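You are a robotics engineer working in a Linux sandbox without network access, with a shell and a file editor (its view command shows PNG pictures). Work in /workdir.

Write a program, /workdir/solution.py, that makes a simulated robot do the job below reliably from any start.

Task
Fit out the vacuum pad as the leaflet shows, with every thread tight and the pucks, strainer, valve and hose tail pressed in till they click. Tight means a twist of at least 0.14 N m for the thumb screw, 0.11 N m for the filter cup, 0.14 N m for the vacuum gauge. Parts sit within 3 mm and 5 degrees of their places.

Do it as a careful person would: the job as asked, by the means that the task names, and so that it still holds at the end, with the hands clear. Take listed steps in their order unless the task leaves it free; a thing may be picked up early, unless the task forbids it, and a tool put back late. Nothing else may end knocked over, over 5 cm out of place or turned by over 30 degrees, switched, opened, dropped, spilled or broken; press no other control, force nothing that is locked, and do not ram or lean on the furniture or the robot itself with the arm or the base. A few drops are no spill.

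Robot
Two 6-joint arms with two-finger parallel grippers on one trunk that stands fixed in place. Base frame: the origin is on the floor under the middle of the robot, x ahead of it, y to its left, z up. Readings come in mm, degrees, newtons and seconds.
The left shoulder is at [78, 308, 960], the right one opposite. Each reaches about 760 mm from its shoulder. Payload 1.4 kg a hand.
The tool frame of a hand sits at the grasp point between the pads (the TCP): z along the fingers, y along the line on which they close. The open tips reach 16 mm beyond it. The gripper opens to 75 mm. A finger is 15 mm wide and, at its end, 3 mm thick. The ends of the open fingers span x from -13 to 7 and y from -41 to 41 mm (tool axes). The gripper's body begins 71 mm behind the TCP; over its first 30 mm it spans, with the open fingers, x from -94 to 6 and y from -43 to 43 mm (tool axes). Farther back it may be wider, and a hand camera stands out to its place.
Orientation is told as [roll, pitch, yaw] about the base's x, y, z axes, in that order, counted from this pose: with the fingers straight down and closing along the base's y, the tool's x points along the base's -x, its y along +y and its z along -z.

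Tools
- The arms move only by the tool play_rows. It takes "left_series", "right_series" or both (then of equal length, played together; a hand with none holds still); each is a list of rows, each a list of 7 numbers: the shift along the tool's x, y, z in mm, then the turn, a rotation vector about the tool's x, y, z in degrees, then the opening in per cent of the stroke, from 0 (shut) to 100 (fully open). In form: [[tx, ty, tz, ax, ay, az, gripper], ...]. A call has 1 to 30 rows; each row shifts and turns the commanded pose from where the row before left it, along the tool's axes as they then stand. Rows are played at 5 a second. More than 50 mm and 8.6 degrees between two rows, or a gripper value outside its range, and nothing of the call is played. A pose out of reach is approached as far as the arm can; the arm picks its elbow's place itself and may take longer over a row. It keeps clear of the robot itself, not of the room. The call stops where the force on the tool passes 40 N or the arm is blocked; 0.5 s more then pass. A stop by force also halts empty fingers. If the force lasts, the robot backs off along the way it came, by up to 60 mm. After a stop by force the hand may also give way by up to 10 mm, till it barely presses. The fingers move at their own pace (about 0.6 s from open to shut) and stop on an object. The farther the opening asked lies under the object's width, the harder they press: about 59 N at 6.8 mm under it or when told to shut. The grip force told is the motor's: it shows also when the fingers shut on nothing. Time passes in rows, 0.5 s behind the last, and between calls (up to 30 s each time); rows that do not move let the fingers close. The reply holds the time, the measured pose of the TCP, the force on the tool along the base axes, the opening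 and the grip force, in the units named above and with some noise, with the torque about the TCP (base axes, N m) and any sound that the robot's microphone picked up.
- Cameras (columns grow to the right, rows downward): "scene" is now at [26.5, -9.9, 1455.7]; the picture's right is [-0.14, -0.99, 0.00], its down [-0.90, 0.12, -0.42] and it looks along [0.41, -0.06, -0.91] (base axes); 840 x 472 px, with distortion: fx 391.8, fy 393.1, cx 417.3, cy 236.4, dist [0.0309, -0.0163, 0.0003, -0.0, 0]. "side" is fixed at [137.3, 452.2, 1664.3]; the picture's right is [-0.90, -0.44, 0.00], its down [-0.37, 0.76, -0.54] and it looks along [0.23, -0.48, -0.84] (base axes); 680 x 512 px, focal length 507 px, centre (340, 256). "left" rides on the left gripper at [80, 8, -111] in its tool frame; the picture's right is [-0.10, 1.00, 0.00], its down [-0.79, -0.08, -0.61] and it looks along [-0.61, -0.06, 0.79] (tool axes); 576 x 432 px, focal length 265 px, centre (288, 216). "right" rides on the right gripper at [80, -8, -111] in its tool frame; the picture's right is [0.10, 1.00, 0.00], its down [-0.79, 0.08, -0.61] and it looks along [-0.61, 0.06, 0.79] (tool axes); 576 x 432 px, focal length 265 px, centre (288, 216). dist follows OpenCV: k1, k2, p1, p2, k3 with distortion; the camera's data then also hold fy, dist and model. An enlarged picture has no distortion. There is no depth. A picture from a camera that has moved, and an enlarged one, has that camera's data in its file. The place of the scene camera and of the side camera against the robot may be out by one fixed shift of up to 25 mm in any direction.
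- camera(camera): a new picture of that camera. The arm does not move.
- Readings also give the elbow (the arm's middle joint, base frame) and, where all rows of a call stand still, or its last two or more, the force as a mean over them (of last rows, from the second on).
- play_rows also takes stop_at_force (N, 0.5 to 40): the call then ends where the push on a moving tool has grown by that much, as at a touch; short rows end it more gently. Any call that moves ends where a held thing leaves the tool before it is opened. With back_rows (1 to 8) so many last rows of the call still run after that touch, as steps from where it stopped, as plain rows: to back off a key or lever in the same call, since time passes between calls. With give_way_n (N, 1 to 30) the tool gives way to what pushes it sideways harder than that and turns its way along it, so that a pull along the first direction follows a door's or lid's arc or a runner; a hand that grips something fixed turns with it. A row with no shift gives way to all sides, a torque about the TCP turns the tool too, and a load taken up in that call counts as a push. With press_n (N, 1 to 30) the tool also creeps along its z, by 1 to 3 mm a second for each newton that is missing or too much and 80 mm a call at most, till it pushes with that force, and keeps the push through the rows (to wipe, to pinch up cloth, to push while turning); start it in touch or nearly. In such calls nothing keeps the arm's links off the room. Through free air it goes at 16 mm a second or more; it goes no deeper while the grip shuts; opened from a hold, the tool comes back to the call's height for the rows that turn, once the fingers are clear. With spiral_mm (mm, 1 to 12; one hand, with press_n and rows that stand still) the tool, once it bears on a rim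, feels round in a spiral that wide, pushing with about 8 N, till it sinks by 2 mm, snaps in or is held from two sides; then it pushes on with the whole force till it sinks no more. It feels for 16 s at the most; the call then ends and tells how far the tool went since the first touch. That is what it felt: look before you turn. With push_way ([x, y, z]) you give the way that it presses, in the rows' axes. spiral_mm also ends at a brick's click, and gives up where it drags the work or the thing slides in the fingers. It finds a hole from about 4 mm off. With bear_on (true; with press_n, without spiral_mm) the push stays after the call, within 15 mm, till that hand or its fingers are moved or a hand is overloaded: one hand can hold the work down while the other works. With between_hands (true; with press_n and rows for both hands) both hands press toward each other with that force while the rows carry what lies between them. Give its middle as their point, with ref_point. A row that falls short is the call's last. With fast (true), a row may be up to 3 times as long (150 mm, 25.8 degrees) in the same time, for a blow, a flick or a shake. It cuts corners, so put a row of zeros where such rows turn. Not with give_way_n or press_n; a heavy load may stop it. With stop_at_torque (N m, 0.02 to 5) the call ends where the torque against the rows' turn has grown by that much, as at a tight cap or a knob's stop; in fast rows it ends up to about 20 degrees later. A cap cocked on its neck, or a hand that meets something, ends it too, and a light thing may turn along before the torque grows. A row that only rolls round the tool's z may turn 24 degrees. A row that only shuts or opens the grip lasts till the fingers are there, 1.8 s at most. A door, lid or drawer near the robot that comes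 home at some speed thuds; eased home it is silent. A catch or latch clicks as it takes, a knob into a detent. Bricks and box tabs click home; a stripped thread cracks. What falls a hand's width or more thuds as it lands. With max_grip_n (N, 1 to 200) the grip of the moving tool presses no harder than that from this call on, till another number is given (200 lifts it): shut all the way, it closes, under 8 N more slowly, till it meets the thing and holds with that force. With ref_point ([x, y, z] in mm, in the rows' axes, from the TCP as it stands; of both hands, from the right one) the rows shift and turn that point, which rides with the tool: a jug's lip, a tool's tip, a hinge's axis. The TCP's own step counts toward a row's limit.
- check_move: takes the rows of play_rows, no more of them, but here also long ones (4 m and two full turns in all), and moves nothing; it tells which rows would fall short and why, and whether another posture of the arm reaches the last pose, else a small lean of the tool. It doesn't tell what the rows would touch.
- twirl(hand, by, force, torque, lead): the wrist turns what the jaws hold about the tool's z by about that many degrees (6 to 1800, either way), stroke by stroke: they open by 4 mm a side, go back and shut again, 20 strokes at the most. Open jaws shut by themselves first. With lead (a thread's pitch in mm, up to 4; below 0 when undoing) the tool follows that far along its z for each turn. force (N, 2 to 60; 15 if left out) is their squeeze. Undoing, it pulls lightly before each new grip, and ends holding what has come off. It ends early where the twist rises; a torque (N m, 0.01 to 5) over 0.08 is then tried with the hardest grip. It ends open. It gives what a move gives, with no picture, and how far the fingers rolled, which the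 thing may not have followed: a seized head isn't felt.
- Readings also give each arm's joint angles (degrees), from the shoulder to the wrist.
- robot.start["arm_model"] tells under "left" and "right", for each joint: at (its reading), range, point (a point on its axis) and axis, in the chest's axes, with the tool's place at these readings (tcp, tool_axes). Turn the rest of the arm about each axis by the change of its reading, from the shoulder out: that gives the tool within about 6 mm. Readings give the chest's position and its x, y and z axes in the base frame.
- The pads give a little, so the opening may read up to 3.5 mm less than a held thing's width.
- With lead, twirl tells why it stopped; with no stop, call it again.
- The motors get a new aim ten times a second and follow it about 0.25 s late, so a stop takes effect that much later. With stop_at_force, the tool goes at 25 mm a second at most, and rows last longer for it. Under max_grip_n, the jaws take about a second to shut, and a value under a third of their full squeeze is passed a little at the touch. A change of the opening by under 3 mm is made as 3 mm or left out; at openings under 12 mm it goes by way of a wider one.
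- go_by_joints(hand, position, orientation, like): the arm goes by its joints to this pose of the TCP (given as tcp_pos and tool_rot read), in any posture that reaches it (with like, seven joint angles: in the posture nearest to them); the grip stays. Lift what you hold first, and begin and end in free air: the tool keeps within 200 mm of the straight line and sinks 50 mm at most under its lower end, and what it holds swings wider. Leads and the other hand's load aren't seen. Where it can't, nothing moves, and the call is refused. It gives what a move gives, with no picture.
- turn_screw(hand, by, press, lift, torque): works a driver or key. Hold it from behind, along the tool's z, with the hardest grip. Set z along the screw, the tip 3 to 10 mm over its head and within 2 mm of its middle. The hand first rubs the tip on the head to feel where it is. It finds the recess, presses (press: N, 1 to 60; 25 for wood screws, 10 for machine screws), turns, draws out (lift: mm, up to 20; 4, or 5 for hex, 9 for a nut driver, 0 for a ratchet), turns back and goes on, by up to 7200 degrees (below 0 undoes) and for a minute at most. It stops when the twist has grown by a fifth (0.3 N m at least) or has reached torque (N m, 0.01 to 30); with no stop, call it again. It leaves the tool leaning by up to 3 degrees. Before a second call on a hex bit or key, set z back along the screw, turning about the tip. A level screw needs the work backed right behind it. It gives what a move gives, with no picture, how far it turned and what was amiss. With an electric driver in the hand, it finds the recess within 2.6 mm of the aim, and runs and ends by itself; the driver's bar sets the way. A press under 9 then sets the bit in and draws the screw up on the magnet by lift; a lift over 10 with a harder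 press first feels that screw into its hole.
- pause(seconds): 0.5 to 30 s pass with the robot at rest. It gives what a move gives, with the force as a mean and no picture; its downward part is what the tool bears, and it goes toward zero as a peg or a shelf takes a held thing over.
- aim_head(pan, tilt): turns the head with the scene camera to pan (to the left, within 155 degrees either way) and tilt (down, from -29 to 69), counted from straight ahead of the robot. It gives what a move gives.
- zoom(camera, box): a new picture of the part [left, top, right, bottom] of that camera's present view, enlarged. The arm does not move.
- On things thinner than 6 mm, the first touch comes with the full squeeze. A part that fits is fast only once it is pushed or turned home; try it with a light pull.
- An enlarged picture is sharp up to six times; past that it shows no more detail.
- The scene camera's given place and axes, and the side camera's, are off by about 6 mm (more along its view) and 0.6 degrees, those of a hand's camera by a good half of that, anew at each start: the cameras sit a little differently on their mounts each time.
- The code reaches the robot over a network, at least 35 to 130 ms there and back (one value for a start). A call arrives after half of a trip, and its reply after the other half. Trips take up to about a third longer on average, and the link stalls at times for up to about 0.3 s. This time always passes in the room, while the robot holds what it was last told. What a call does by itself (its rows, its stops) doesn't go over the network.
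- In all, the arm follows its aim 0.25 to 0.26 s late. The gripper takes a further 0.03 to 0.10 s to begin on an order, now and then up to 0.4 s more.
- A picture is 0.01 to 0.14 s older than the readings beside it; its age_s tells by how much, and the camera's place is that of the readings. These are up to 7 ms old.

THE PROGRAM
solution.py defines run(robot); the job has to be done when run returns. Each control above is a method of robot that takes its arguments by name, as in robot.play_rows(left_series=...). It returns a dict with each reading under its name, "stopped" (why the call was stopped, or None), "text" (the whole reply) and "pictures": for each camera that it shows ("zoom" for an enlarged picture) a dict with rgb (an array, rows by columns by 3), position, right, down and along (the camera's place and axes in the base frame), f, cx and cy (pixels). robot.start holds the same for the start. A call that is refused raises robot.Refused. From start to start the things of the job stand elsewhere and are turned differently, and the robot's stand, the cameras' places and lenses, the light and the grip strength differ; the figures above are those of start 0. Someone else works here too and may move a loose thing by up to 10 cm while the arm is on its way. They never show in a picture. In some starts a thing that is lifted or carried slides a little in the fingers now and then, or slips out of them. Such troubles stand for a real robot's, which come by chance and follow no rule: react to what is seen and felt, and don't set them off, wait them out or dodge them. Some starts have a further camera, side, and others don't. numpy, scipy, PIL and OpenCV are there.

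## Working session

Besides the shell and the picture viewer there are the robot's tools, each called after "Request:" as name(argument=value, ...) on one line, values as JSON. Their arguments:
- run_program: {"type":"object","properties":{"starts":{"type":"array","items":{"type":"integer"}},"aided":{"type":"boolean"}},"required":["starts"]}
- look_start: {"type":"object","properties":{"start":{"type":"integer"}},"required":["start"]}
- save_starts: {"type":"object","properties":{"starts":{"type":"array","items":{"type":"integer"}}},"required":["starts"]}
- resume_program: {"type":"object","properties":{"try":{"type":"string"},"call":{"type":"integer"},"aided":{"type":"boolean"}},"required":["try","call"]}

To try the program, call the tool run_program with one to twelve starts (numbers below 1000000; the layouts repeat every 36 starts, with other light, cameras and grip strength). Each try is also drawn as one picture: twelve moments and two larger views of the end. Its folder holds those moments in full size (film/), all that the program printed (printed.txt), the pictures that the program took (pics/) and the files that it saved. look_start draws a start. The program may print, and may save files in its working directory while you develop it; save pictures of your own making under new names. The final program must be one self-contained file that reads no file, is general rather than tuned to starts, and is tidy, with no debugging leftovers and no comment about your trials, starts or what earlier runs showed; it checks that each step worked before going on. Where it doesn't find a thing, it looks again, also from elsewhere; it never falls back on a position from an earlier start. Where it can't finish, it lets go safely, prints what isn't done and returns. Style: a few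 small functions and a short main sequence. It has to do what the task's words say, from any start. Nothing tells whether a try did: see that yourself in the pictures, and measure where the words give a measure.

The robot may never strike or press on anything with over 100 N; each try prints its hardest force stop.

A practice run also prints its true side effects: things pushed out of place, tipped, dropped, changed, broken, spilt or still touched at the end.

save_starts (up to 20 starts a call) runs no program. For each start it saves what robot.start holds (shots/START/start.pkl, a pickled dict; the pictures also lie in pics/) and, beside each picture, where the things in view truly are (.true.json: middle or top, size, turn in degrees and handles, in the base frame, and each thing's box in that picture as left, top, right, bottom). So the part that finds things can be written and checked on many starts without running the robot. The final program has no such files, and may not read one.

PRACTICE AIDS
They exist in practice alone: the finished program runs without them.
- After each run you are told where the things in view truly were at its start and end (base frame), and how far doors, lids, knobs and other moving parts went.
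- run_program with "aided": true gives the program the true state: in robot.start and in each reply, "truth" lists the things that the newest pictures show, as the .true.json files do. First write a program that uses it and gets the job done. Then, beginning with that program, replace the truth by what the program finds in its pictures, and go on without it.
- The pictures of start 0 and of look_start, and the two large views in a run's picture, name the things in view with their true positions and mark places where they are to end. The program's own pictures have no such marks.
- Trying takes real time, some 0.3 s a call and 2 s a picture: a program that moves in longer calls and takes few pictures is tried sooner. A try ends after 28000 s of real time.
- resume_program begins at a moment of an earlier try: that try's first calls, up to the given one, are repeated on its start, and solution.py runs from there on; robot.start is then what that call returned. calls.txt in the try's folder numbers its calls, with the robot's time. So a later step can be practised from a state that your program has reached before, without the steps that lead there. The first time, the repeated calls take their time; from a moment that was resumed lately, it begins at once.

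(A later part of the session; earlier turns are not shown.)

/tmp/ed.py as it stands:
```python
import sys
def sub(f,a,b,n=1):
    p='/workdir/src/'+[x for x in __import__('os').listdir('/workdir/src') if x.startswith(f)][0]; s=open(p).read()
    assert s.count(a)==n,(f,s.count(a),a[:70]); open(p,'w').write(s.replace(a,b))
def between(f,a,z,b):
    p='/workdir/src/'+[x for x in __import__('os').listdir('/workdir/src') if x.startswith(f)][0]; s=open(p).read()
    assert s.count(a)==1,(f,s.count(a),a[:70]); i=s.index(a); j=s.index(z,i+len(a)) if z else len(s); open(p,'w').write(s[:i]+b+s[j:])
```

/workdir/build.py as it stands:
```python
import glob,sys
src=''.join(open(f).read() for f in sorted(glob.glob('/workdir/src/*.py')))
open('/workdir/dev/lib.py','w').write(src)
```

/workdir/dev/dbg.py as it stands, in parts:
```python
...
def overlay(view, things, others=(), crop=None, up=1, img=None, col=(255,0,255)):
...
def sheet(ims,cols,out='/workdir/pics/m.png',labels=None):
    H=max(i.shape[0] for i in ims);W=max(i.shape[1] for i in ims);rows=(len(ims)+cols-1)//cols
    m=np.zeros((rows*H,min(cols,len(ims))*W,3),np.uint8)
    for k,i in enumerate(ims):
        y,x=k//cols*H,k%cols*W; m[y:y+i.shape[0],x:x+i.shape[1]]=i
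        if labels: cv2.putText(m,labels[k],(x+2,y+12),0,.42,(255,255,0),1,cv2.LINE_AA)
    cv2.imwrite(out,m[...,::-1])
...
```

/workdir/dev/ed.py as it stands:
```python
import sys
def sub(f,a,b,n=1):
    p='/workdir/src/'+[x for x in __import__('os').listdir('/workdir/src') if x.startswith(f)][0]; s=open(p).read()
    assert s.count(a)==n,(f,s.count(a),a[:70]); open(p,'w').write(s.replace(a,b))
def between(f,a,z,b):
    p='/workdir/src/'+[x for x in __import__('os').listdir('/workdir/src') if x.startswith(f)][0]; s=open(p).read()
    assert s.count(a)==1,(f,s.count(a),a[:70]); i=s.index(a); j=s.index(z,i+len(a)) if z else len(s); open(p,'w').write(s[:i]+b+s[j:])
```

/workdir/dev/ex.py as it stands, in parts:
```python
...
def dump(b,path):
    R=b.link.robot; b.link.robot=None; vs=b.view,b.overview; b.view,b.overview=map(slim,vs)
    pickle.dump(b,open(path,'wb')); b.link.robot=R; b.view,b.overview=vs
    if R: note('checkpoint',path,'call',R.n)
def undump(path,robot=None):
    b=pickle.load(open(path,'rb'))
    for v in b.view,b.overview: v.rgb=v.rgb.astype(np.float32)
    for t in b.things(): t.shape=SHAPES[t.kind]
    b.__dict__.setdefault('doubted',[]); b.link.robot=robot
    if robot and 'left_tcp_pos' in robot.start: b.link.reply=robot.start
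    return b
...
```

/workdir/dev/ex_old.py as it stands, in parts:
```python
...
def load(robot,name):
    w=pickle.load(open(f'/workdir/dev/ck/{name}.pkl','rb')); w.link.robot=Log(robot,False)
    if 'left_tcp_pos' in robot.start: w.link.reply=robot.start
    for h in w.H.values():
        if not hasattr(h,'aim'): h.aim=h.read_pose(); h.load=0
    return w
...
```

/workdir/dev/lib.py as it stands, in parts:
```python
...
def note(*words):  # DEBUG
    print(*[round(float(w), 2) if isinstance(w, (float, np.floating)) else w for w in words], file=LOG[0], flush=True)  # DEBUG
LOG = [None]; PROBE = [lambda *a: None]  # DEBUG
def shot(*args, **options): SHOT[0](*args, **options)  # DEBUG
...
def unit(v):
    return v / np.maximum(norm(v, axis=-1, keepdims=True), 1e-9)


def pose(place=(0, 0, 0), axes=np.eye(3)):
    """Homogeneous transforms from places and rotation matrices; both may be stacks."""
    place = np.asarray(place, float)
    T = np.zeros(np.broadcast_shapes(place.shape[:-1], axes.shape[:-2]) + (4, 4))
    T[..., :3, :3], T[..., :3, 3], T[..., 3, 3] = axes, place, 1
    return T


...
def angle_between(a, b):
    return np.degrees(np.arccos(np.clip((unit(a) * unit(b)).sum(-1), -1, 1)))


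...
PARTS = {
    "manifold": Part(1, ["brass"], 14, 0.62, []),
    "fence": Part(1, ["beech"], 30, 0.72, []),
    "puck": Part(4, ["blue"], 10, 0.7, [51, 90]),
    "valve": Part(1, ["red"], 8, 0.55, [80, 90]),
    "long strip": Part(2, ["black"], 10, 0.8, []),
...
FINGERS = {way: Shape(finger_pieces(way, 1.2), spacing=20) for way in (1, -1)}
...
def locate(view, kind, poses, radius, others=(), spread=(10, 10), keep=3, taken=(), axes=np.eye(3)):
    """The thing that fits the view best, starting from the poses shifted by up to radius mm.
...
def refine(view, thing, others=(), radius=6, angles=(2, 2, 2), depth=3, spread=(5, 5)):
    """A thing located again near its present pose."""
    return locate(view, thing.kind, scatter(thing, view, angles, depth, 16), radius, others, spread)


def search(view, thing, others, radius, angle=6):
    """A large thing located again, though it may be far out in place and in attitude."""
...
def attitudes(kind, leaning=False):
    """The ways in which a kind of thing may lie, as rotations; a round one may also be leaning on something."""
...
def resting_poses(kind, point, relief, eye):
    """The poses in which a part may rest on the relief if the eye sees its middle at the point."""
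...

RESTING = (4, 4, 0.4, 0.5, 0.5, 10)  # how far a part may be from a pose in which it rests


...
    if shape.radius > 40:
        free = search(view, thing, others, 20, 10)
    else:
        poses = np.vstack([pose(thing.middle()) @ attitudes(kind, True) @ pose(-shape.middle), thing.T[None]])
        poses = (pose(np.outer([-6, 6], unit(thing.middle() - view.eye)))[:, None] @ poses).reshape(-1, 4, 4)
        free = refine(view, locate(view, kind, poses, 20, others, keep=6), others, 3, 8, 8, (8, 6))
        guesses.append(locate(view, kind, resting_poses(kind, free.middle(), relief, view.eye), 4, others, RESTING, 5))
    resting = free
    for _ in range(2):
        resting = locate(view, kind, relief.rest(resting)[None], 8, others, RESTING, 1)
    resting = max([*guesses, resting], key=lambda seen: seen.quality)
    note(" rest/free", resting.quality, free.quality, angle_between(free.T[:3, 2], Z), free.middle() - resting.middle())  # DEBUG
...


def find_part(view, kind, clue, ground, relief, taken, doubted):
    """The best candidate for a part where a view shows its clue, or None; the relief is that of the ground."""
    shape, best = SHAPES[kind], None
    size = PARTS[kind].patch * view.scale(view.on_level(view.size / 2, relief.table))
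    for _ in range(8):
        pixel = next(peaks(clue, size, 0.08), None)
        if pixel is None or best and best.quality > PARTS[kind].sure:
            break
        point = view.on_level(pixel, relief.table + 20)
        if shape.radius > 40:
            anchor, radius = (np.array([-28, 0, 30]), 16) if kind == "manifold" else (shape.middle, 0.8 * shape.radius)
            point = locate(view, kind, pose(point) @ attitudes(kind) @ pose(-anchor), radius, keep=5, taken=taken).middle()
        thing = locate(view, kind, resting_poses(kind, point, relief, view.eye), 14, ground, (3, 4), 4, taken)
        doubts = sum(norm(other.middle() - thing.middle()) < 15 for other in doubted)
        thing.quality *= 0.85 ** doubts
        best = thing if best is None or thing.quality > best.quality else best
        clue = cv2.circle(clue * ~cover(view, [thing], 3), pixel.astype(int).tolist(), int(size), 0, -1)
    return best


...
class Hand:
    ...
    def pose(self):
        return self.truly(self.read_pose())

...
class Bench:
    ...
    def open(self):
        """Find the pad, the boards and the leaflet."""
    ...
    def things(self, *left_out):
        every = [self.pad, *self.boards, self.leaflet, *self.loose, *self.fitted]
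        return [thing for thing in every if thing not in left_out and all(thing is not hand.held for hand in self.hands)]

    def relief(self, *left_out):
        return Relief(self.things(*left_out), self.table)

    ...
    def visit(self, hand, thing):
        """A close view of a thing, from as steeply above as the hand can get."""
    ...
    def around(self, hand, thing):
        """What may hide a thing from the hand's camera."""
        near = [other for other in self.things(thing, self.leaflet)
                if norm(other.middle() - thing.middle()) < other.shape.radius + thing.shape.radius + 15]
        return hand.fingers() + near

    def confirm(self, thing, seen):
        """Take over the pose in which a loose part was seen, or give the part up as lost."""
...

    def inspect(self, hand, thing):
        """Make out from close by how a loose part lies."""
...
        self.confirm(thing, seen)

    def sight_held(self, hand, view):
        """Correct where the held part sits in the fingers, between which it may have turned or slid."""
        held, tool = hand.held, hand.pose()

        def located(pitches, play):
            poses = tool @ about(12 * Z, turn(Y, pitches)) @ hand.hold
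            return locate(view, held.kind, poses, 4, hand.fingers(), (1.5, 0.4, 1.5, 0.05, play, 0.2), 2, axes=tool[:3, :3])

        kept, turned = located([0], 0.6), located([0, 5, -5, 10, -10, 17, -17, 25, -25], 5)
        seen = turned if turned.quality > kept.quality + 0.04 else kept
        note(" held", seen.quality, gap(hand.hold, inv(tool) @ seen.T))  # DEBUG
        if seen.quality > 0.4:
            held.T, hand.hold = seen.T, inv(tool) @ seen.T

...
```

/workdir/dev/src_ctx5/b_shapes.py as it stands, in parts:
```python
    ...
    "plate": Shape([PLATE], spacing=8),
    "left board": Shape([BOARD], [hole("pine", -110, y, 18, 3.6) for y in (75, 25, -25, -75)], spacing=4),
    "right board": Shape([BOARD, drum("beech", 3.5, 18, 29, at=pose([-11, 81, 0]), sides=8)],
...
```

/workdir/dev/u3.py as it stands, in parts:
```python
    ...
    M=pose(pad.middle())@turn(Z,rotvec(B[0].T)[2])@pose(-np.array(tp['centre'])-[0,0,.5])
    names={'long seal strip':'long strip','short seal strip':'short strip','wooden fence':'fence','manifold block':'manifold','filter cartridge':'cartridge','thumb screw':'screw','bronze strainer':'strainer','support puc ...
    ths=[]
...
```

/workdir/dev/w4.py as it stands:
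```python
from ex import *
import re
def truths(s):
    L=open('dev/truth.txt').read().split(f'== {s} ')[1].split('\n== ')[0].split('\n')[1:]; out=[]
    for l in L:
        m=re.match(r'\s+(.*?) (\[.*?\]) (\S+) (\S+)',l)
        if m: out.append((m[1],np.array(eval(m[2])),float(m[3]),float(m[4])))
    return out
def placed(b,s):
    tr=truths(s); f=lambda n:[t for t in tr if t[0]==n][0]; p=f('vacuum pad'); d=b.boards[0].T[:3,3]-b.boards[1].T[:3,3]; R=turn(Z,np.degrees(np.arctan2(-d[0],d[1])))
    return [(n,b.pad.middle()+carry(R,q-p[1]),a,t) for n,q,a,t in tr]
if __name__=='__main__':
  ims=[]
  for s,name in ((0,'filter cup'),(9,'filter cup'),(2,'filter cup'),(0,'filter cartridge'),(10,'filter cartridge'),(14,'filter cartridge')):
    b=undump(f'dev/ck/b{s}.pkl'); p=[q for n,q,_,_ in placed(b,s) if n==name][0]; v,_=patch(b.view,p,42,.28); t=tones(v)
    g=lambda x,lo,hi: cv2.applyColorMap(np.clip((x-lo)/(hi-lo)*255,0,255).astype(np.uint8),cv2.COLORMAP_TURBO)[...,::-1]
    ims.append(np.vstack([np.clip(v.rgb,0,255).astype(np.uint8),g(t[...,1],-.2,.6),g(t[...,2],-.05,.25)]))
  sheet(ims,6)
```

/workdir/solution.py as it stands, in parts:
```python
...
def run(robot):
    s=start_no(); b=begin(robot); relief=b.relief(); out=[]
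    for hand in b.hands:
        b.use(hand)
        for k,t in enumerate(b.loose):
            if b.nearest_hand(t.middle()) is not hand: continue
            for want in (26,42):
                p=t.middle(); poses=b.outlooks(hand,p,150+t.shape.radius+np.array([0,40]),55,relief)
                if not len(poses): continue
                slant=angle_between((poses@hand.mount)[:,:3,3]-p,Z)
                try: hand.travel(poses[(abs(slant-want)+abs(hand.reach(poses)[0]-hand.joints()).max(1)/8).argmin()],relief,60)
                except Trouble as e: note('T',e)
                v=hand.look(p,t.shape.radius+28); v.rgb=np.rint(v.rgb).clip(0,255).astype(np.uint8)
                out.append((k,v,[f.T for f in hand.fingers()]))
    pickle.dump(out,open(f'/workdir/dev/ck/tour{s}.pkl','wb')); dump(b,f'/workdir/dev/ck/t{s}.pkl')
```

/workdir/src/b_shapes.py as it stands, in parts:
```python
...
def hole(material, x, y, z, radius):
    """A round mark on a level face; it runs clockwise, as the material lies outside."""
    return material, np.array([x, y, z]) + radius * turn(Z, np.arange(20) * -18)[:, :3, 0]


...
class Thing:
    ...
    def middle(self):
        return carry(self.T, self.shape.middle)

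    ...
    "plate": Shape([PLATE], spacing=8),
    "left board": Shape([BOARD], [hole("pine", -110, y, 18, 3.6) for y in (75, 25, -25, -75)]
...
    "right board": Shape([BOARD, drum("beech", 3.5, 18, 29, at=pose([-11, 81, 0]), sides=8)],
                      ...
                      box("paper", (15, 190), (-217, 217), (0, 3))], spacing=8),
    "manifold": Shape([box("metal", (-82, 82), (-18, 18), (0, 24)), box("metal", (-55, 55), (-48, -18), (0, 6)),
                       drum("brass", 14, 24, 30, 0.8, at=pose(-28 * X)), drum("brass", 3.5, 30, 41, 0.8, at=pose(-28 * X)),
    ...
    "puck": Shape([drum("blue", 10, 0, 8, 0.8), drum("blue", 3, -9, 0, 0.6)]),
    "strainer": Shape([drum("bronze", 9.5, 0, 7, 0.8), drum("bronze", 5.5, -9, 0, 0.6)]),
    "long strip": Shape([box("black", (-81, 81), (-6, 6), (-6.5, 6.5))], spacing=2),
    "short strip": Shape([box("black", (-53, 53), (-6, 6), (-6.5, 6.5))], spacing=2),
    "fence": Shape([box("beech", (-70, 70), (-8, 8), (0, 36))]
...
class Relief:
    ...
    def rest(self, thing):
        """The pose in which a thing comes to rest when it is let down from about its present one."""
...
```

```bash
cd /workdir; cat > dev/p4.py <<'E'
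from ed import *
between('g_','    def inspect(','    def sight_held(','''    def inspect(self, hand, thing):
        """Make out from close by how a loose part lies."""
        view = self.visit(hand, thing)
        seen = recognise(view, thing, self.around(hand, thing), self.relief(thing))
        shot("inspect", view, [seen], thing=thing, others=self.around(hand, thing), head=self.view)  # DEBUG
        self.confirm(thing, seen)

''')
sub('g_','RESTING = (4, 4, 0.4, 0.5, 0.5, 10)  # how far a part may be from a pose in which it rests\n','')
sub('d_','def find_part(','''RESTING = (4, 4, 0.4, 0.5, 0.5, 10)  # how far a part may be from a pose in which it rests


def recognise(view, thing, others, relief):
    """How a part lies, by a close view; it is taken to rest on the relief unless the view clearly says otherwise."""
    kind, shape, guesses = thing.kind, thing.shape, []
    if shape.radius > 40:
        free = search(view, thing, others, 20, 10)
    else:
        poses = np.vstack([pose(thing.middle()) @ attitudes(kind, True) @ pose(-shape.middle), thing.T[None]])
        poses = (pose(np.outer([-6, 6], unit(thing.middle() - view.eye)))[:, None] @ poses).reshape(-1, 4, 4)
        free = refine(view, locate(view, kind, poses, 20, others, keep=6), others, 3, 8, 8, (8, 6))
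        guesses.append(locate(view, kind, resting_poses(kind, free.middle(), relief, view.eye), 4, others, RESTING, 5))
    resting = free
    for _ in range(2):
        resting = locate(view, kind, relief.rest(resting)[None], 8, others, RESTING, 1)
    resting = max([*guesses, resting], key=lambda seen: seen.quality)
    note(" rest/free", resting.quality, free.quality, angle_between(free.T[:3, 2], Z), free.middle() - resting.middle())  # DEBUG
    return resting if resting.quality > free.quality - 0.08 else free


def find_part(''')
sub('b_','''[hole("pine", -110, y, 18, 3.6) for y in (75, 25, -25, -75)], spacing=4),''','''[hole("pine", -110, y, 18, 3.6) for y in (75, 25, -25, -75)]
                        + [hole("pine", x, -90, 18, 4.6) for x in (-20, 80)], spacing=4),''')
E
cd dev; python3 p4.py; cd ..; python3 build.py; cat > dev/hr.py <<'E'
# perception harness over the tours
import sys; sys.path.insert(0,'/workdir/dev')
from w4 import *
import multiprocessing as mp, io
NAMES={'manifold':'manifold block','fence':'wooden fence','puck':'support puck','long strip':'long seal strip','short strip':'short seal strip','screw':'thumb screw','strainer':'bronze strainer','cartridge':'filter cartridge','cup':'filter cup'}
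STARTS=[1,2,3,4,6,9,10,16,22,23]
def cases(s):
    b=undump(f'/workdir/dev/ck/t{s}.pkl')
    for n,(k,v,F) in enumerate(pickle.load(open(f'/workdir/dev/ck/tour{s}.pkl','rb'))):
        v.rgb=v.rgb.astype(np.float32); t=b.loose[k]
        o=[Thing('finger',T,FINGERS[w]) for T,w in zip(F,(1,-1))]+[x for x in b.things(t,b.leaflet) if norm(x.middle()-t.middle())<x.shape.radius+t.shape.radius+15]
        yield b,n,k,t,v,o
def one(s):
    res=[]; LOG[0]=io.StringIO()
    for b,n,k,t,v,o in cases(s):
        if KINDS and t.kind not in KINDS: continue
        t0=time.process_time(); r=recognise(v,t,o,b.relief(t)); tr=[x for x in placed(b,s) if x[0]==NAMES.get(t.kind)]
        tr=min(tr,key=lambda x:norm(x[1]-t.middle())) if tr else None
        res.append(dict(s=s,n=n,k=k,kind=t.kind,T=r.T,q=r.quality,mid=r.middle(),tilt=angle_between(r.T[:3,2],Z),tr=tr,head=t.middle(),htilt=angle_between(t.T[:3,2],Z),slant=angle_between(v.eye-r.middle(),Z),log=LOG[0].getvalue().split('\n')[-2],t=time.process_time()-t0))
    return res
def judge(res,show=True):
    bad=[]
    for r in res:
        k=r['kind']; fold=lambda a: min(a%90,90-a%90) if 'strip' in k else min(a,180-a) if k=='cartridge' else a
        mate=[x for x in res if x['s']==r['s'] and x['k']==r['k'] and x is not r]
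        if r['tr']: d=r['mid']-r['tr'][1]; dt=fold(r['tilt'])-fold(r['tr'][3])
        elif mate: d=r['mid']-mate[0]['mid']; dt=r['tilt']-mate[0]['tilt']
        else: d=np.zeros(3); dt=0
        r['ok']=norm(d[:2])<6.5 and abs(d[2])<3 and abs(dt)<6
        if not r['ok'] or r['q']<PARTS[k].sure-0.15:
            bad.append(r)
            if show: print(r['s'],r['n'],k,'q%.2f sl%d tilt%d(%s,h%d)'%(r['q'],r['slant'],r['tilt'],r['tr'] and int(r['tr'][3]),r['htilt']),d,r['log'][10:26])
    print('bad',len(bad),'of',len(res),'time %.1f'%np.mean([r['t'] for r in res]))
    for k in PARTS:
        q=[r['q'] for r in res if r['kind']==k and r['ok']]
        if q: print(k[:7],len(q),np.percentile(q,[0,20,50]).round(2).tolist(),end='; ')
    print()
    return bad
def show(pairs,size=310):
    res=pickle.load(open('/workdir/dev/ck/hr.pkl','rb')); ims=[]; lab=[]
    for s in dict.fromkeys(p[0] for p in pairs):
        for b,n,k,t,v,o in cases(s):
            if (s,n) in pairs:
                r=[r for r in res if r['s']==s and r['n']==n][0]; th=Thing(t.kind,r['T']); ims.append(overlay(v,[th],o,crop=(th.middle(),th.shape.radius+12),up=size)); lab.append(f"{s}/{n} {t.kind} {r['q']:.2f} {r['tilt']:.0f}")
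    sheet(ims,1900//size,labels=lab)
KINDS=[a.replace('_',' ') for a in sys.argv[1:]]
if __name__=='__main__':
    with mp.Pool(2) as p: res=sum(p.map(one,STARTS,1),[])
    bad=judge(res)
    if KINDS: res+=[r for r in pickle.load(open('/workdir/dev/ck/hr.pkl','rb')) if r['kind'] not in KINDS]
    pickle.dump(res,open('/workdir/dev/ck/hr.pkl','wb'))
E
OMP_NUM_THREADS=1 timeout 570 python3 dev/hr.py
```

```text
1 0 fence q0.78 sl23 tilt3(0,h1) [ 0.1 -1.  -5. ]  0.67 0.78 3.55 
1 11 long strip q0.80 sl41 tilt8(0,h1) [-0.5  2.7  0.8]  0.67 0.8 8.58 [
1 15 short strip q0.77 sl41 tilt6(0,h1) [0.4 3.  0.8]  0.77 0.73 8.65 
1 17 short strip q0.88 sl41 tilt8(0,h0) [ 2.2  1.1 -3.6]  0.78 0.88 8.15 
1 34 cup q0.46 sl32 tilt90(0,h0) [13.6 21.8 -2.5]  0.46 0.5 88.2 [
1 35 cup q0.43 sl44 tilt89(0,h0) [11.9  9.  -2.5]  0.43 0.49 39.8 
2 0 fence q0.71 sl29 tilt1(0,h1) [ 2.  -2.  -9.9]  0.43 0.71 1.57 
2 1 fence q0.73 sl43 tilt1(0,h1) [ 3.2 -2.9 -9.2]  0.35 0.73 1.93 
2 6 puck q0.86 sl27 tilt6(0,h0) [ 1.6 -0.3  0.2]  0.86 0.88 6.14 
2 12 long strip q0.72 sl27 tilt10(34,h1) [ -0.5  10.1 -10. ]  0.72 0.8 9.91 [
3 0 fence q0.59 sl23 tilt5(0,h0) [  0.1   0.7 -25.4]  0.28 0.59 5.68 
4 0 fence q0.68 sl22 tilt8(0,h0) [-0.4 13.3 -9.5]  0.44 0.68 8.16 
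4 1 fence q0.61 sl39 tilt18(0,h0) [ -1.9  -4.6 -16. ]  0.44 0.61 18.18
4 4 puck q0.86 sl24 tilt6(0,h0) [0.4 2.7 0.2]  0.86 0.88 6.71 
4 11 long strip q0.82 sl43 tilt11(0,h1) [1.7 7.7 6.5]  0.5 0.82 11.04 
4 13 long strip q0.80 sl41 tilt10(0,h0) [0.5 4.7 3.3]  0.61 0.8 10.23 
4 14 short strip q0.83 sl25 tilt20(18,h14) [ -4.7  -4.8 -11.9]  0.73 0.83 20.53
4 15 short strip q0.86 sl43 tilt17(18,h14) [-10.5   8.8 -11.2]  0.76 0.86 17.71
4 17 short strip q0.82 sl41 tilt7(0,h0) [1.1 2.  1.1]  0.67 0.82 7.64 
6 0 fence q0.61 sl23 tilt14(0,h0) [ -3.   -2.9 -26.6]  0.33 0.61 14.07
6 1 fence q0.57 sl39 tilt0(0,h0) [ -0.1   0.3 -16.4]  0.38 0.57 0.39 
6 2 puck q0.66 sl27 tilt0(0,h0) [-6.7  1.1  0. ]  0.66 0.74 29.69
6 3 puck q0.62 sl40 tilt0(0,h0) [-7.3  1.8  0. ]  0.62 0.64 6.58 
6 4 puck q0.69 sl24 tilt0(0,h0) [-1.5  4.4  9. ]  0.69 0.76 25.78
6 8 puck q0.87 sl22 tilt6(0,h0) [-4.6  3.9  0.2]  0.87 0.88 6.43 
6 10 long strip q0.61 sl25 tilt0(0,h1) [-1.4  2.3  0. ]  0.61 0.64 5.24 
6 11 long strip q0.58 sl41 tilt7(0,h1) [-2.3  3.1  0.1]  0.48 0.58 7.56 
6 13 long strip q0.73 sl38 tilt6(0,h0) [  0.4   3.3 -13.2]  0.52 0.73 6.35 
6 17 short strip q0.84 sl41 tilt6(0,h0) [ 3.  -2.9 -8.2]  0.69 0.84 6.2 [
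9 0 fence q0.50 sl26 tilt4(0,h0) [ 1.3 -1.7 -3. ]  0.35 0.5 4.11 [
9 1 fence q0.56 sl40 tilt4(0,h0) [ 1.5  0.4 -1.1]  0.42 0.56 4.26 
9 11 long strip q0.78 sl39 tilt6(0,h1) [ 1.3 -0.8 -0.3]  0.66 0.78 6.53 
9 13 long strip q0.84 sl41 tilt8(0,h1) [0.8 1.7 1.7]  0.67 0.84 8.85 
9 15 short strip q0.83 sl38 tilt8(0,h2) [-0.2 -2.5 -3.7]  0.52 0.83 8.27 
9 17 short strip q0.84 sl41 tilt7(0,h1) [0.8 1.4 1.8]  0.75 0.84 7.4 [
9 33 cartridge q0.61 sl48 tilt90(0,h1) [ 13.6 -23.5  -3.5]  0.61 0.67 85.74
10 0 fence q0.70 sl25 tilt2(0,h1) [  7.  -13.6 -22.2]  0.29 0.7 2.71 [
10 1 fence q0.41 sl43 tilt12(0,h1) [-2.8  0.7 11. ]  0.23 0.41 12.55
10 6 puck q0.84 sl26 tilt6(0,h0) [1.4 2.  0.2]  0.84 0.85 6.28 
10 10 long strip q0.87 sl26 tilt6(0,h1) [  2.8   1.5 -10.3]  0.79 0.87 6.05 
10 24 screw q0.37 sl26 tilt23(0,h0) [-13.3   5.2  -8.2]  0.26 0.37 23.78
10 30 hose tail q0.68 sl25 tilt98(None,h1) [-1.1  0.7  0.2]  0.68 0.68 98.43
10 31 hose tail q0.69 sl39 tilt90(None,h1) [ 1.1 -0.7 -0.2]  0.69 0.49 41.96
16 0 fence q0.53 sl24 tilt0(0,h1) [-0.3 -1.  -0.5]  0.53 0.6 5.42 [
16 1 fence q0.72 sl40 tilt39(0,h1) [-6.9  1.3  3.6]  0.72 0.54 2.36 
16 6 puck q0.85 sl26 tilt8(0,h0) [-2.2  1.4  0.3]  0.85 0.87 8.8 [
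16 13 long strip q0.86 sl42 tilt6(0,h1) [ 0.2 -0.  -2.9]  0.65 0.86 6.14 
16 27 screw q0.47 sl42 tilt0(0,h0) [-3.6 -2.3 -0.5]  0.47 0.45 1.07 
22 2 puck q0.86 sl25 tilt6(0,h0) [5.1 5.5 0.2]  0.86 0.86 6.81 
22 3 puck q0.88 sl44 tilt8(0,h0) [5.8 5.4 0.2]  0.88 0.89 8.13 
22 5 puck q0.82 sl40 tilt0(0,h0) [5.8 3.6 0. ]  0.82 0.85 8.89 
22 14 short strip q0.88 sl24 tilt14(16,h15) [ 7.4  3.7 -4.4]  0.79 0.88 14.41
22 15 short strip q0.80 sl42 tilt13(16,h15) [ 7.   5.2 -3. ]  0.8 0.86 13.68 
22 19 manifold q0.74 sl41 tilt0(0,h0) [-6.7 -4.   0.1]  0.74 0.76 0.7 [
22 24 screw q0.65 sl25 tilt77(78,h76) [-8.5  1.  -0.3]  0.65 0.66 77.15
22 25 screw q0.74 sl42 tilt77(78,h76) [-8.   1.8 -0.3]  0.74 0.74 75.75
23 0 fence q0.68 sl23 tilt1(0,h0) [ -3.6   4.3 -23.4]  0.31 0.68 1.37 
23 2 puck q0.74 sl25 tilt22(0,h0) [-2.8  0.4  0.3]  0.74 0.81 22.2 
23 17 short strip q0.77 sl40 tilt4(0,h0) [ 5.4 -2.6 -7.9]  0.65 0.77 4.77 
23 32 cartridge q0.36 sl27 tilt90(0,h0) [ 6.7 11.3 -3.5]  0.36 0.42 68.02
23 33 cartridge q0.55 sl48 tilt43(0,h0) [40.8 13.2 -7.8]  0.41 0.55 43.4 
bad 61 of 360 time 1.0
manifol 19 [0.63, 0.69, 0.77]; fence 7 [0.53, 0.56, 0.62]; puck 68 [0.72, 0.77, 0.81]; valve 20 [0.77, 0.77, 0.8]; long st 30 [0.61, 0.79, 0.83]; short s 29 [0.64, 0.76, 0.8]; gauge 20 [0.44, 0.51, 0.58]; screw 37 [0.47, 0.66, 0.72]; straine 20 [0.76, 0.82, 0.84]; hose ta 18 [0.63, 0.65, 0.69]; cartrid 17 [0.72, 0.8, 0.81]; cup 18 [0.66, 0.71, 0.74]; 
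```

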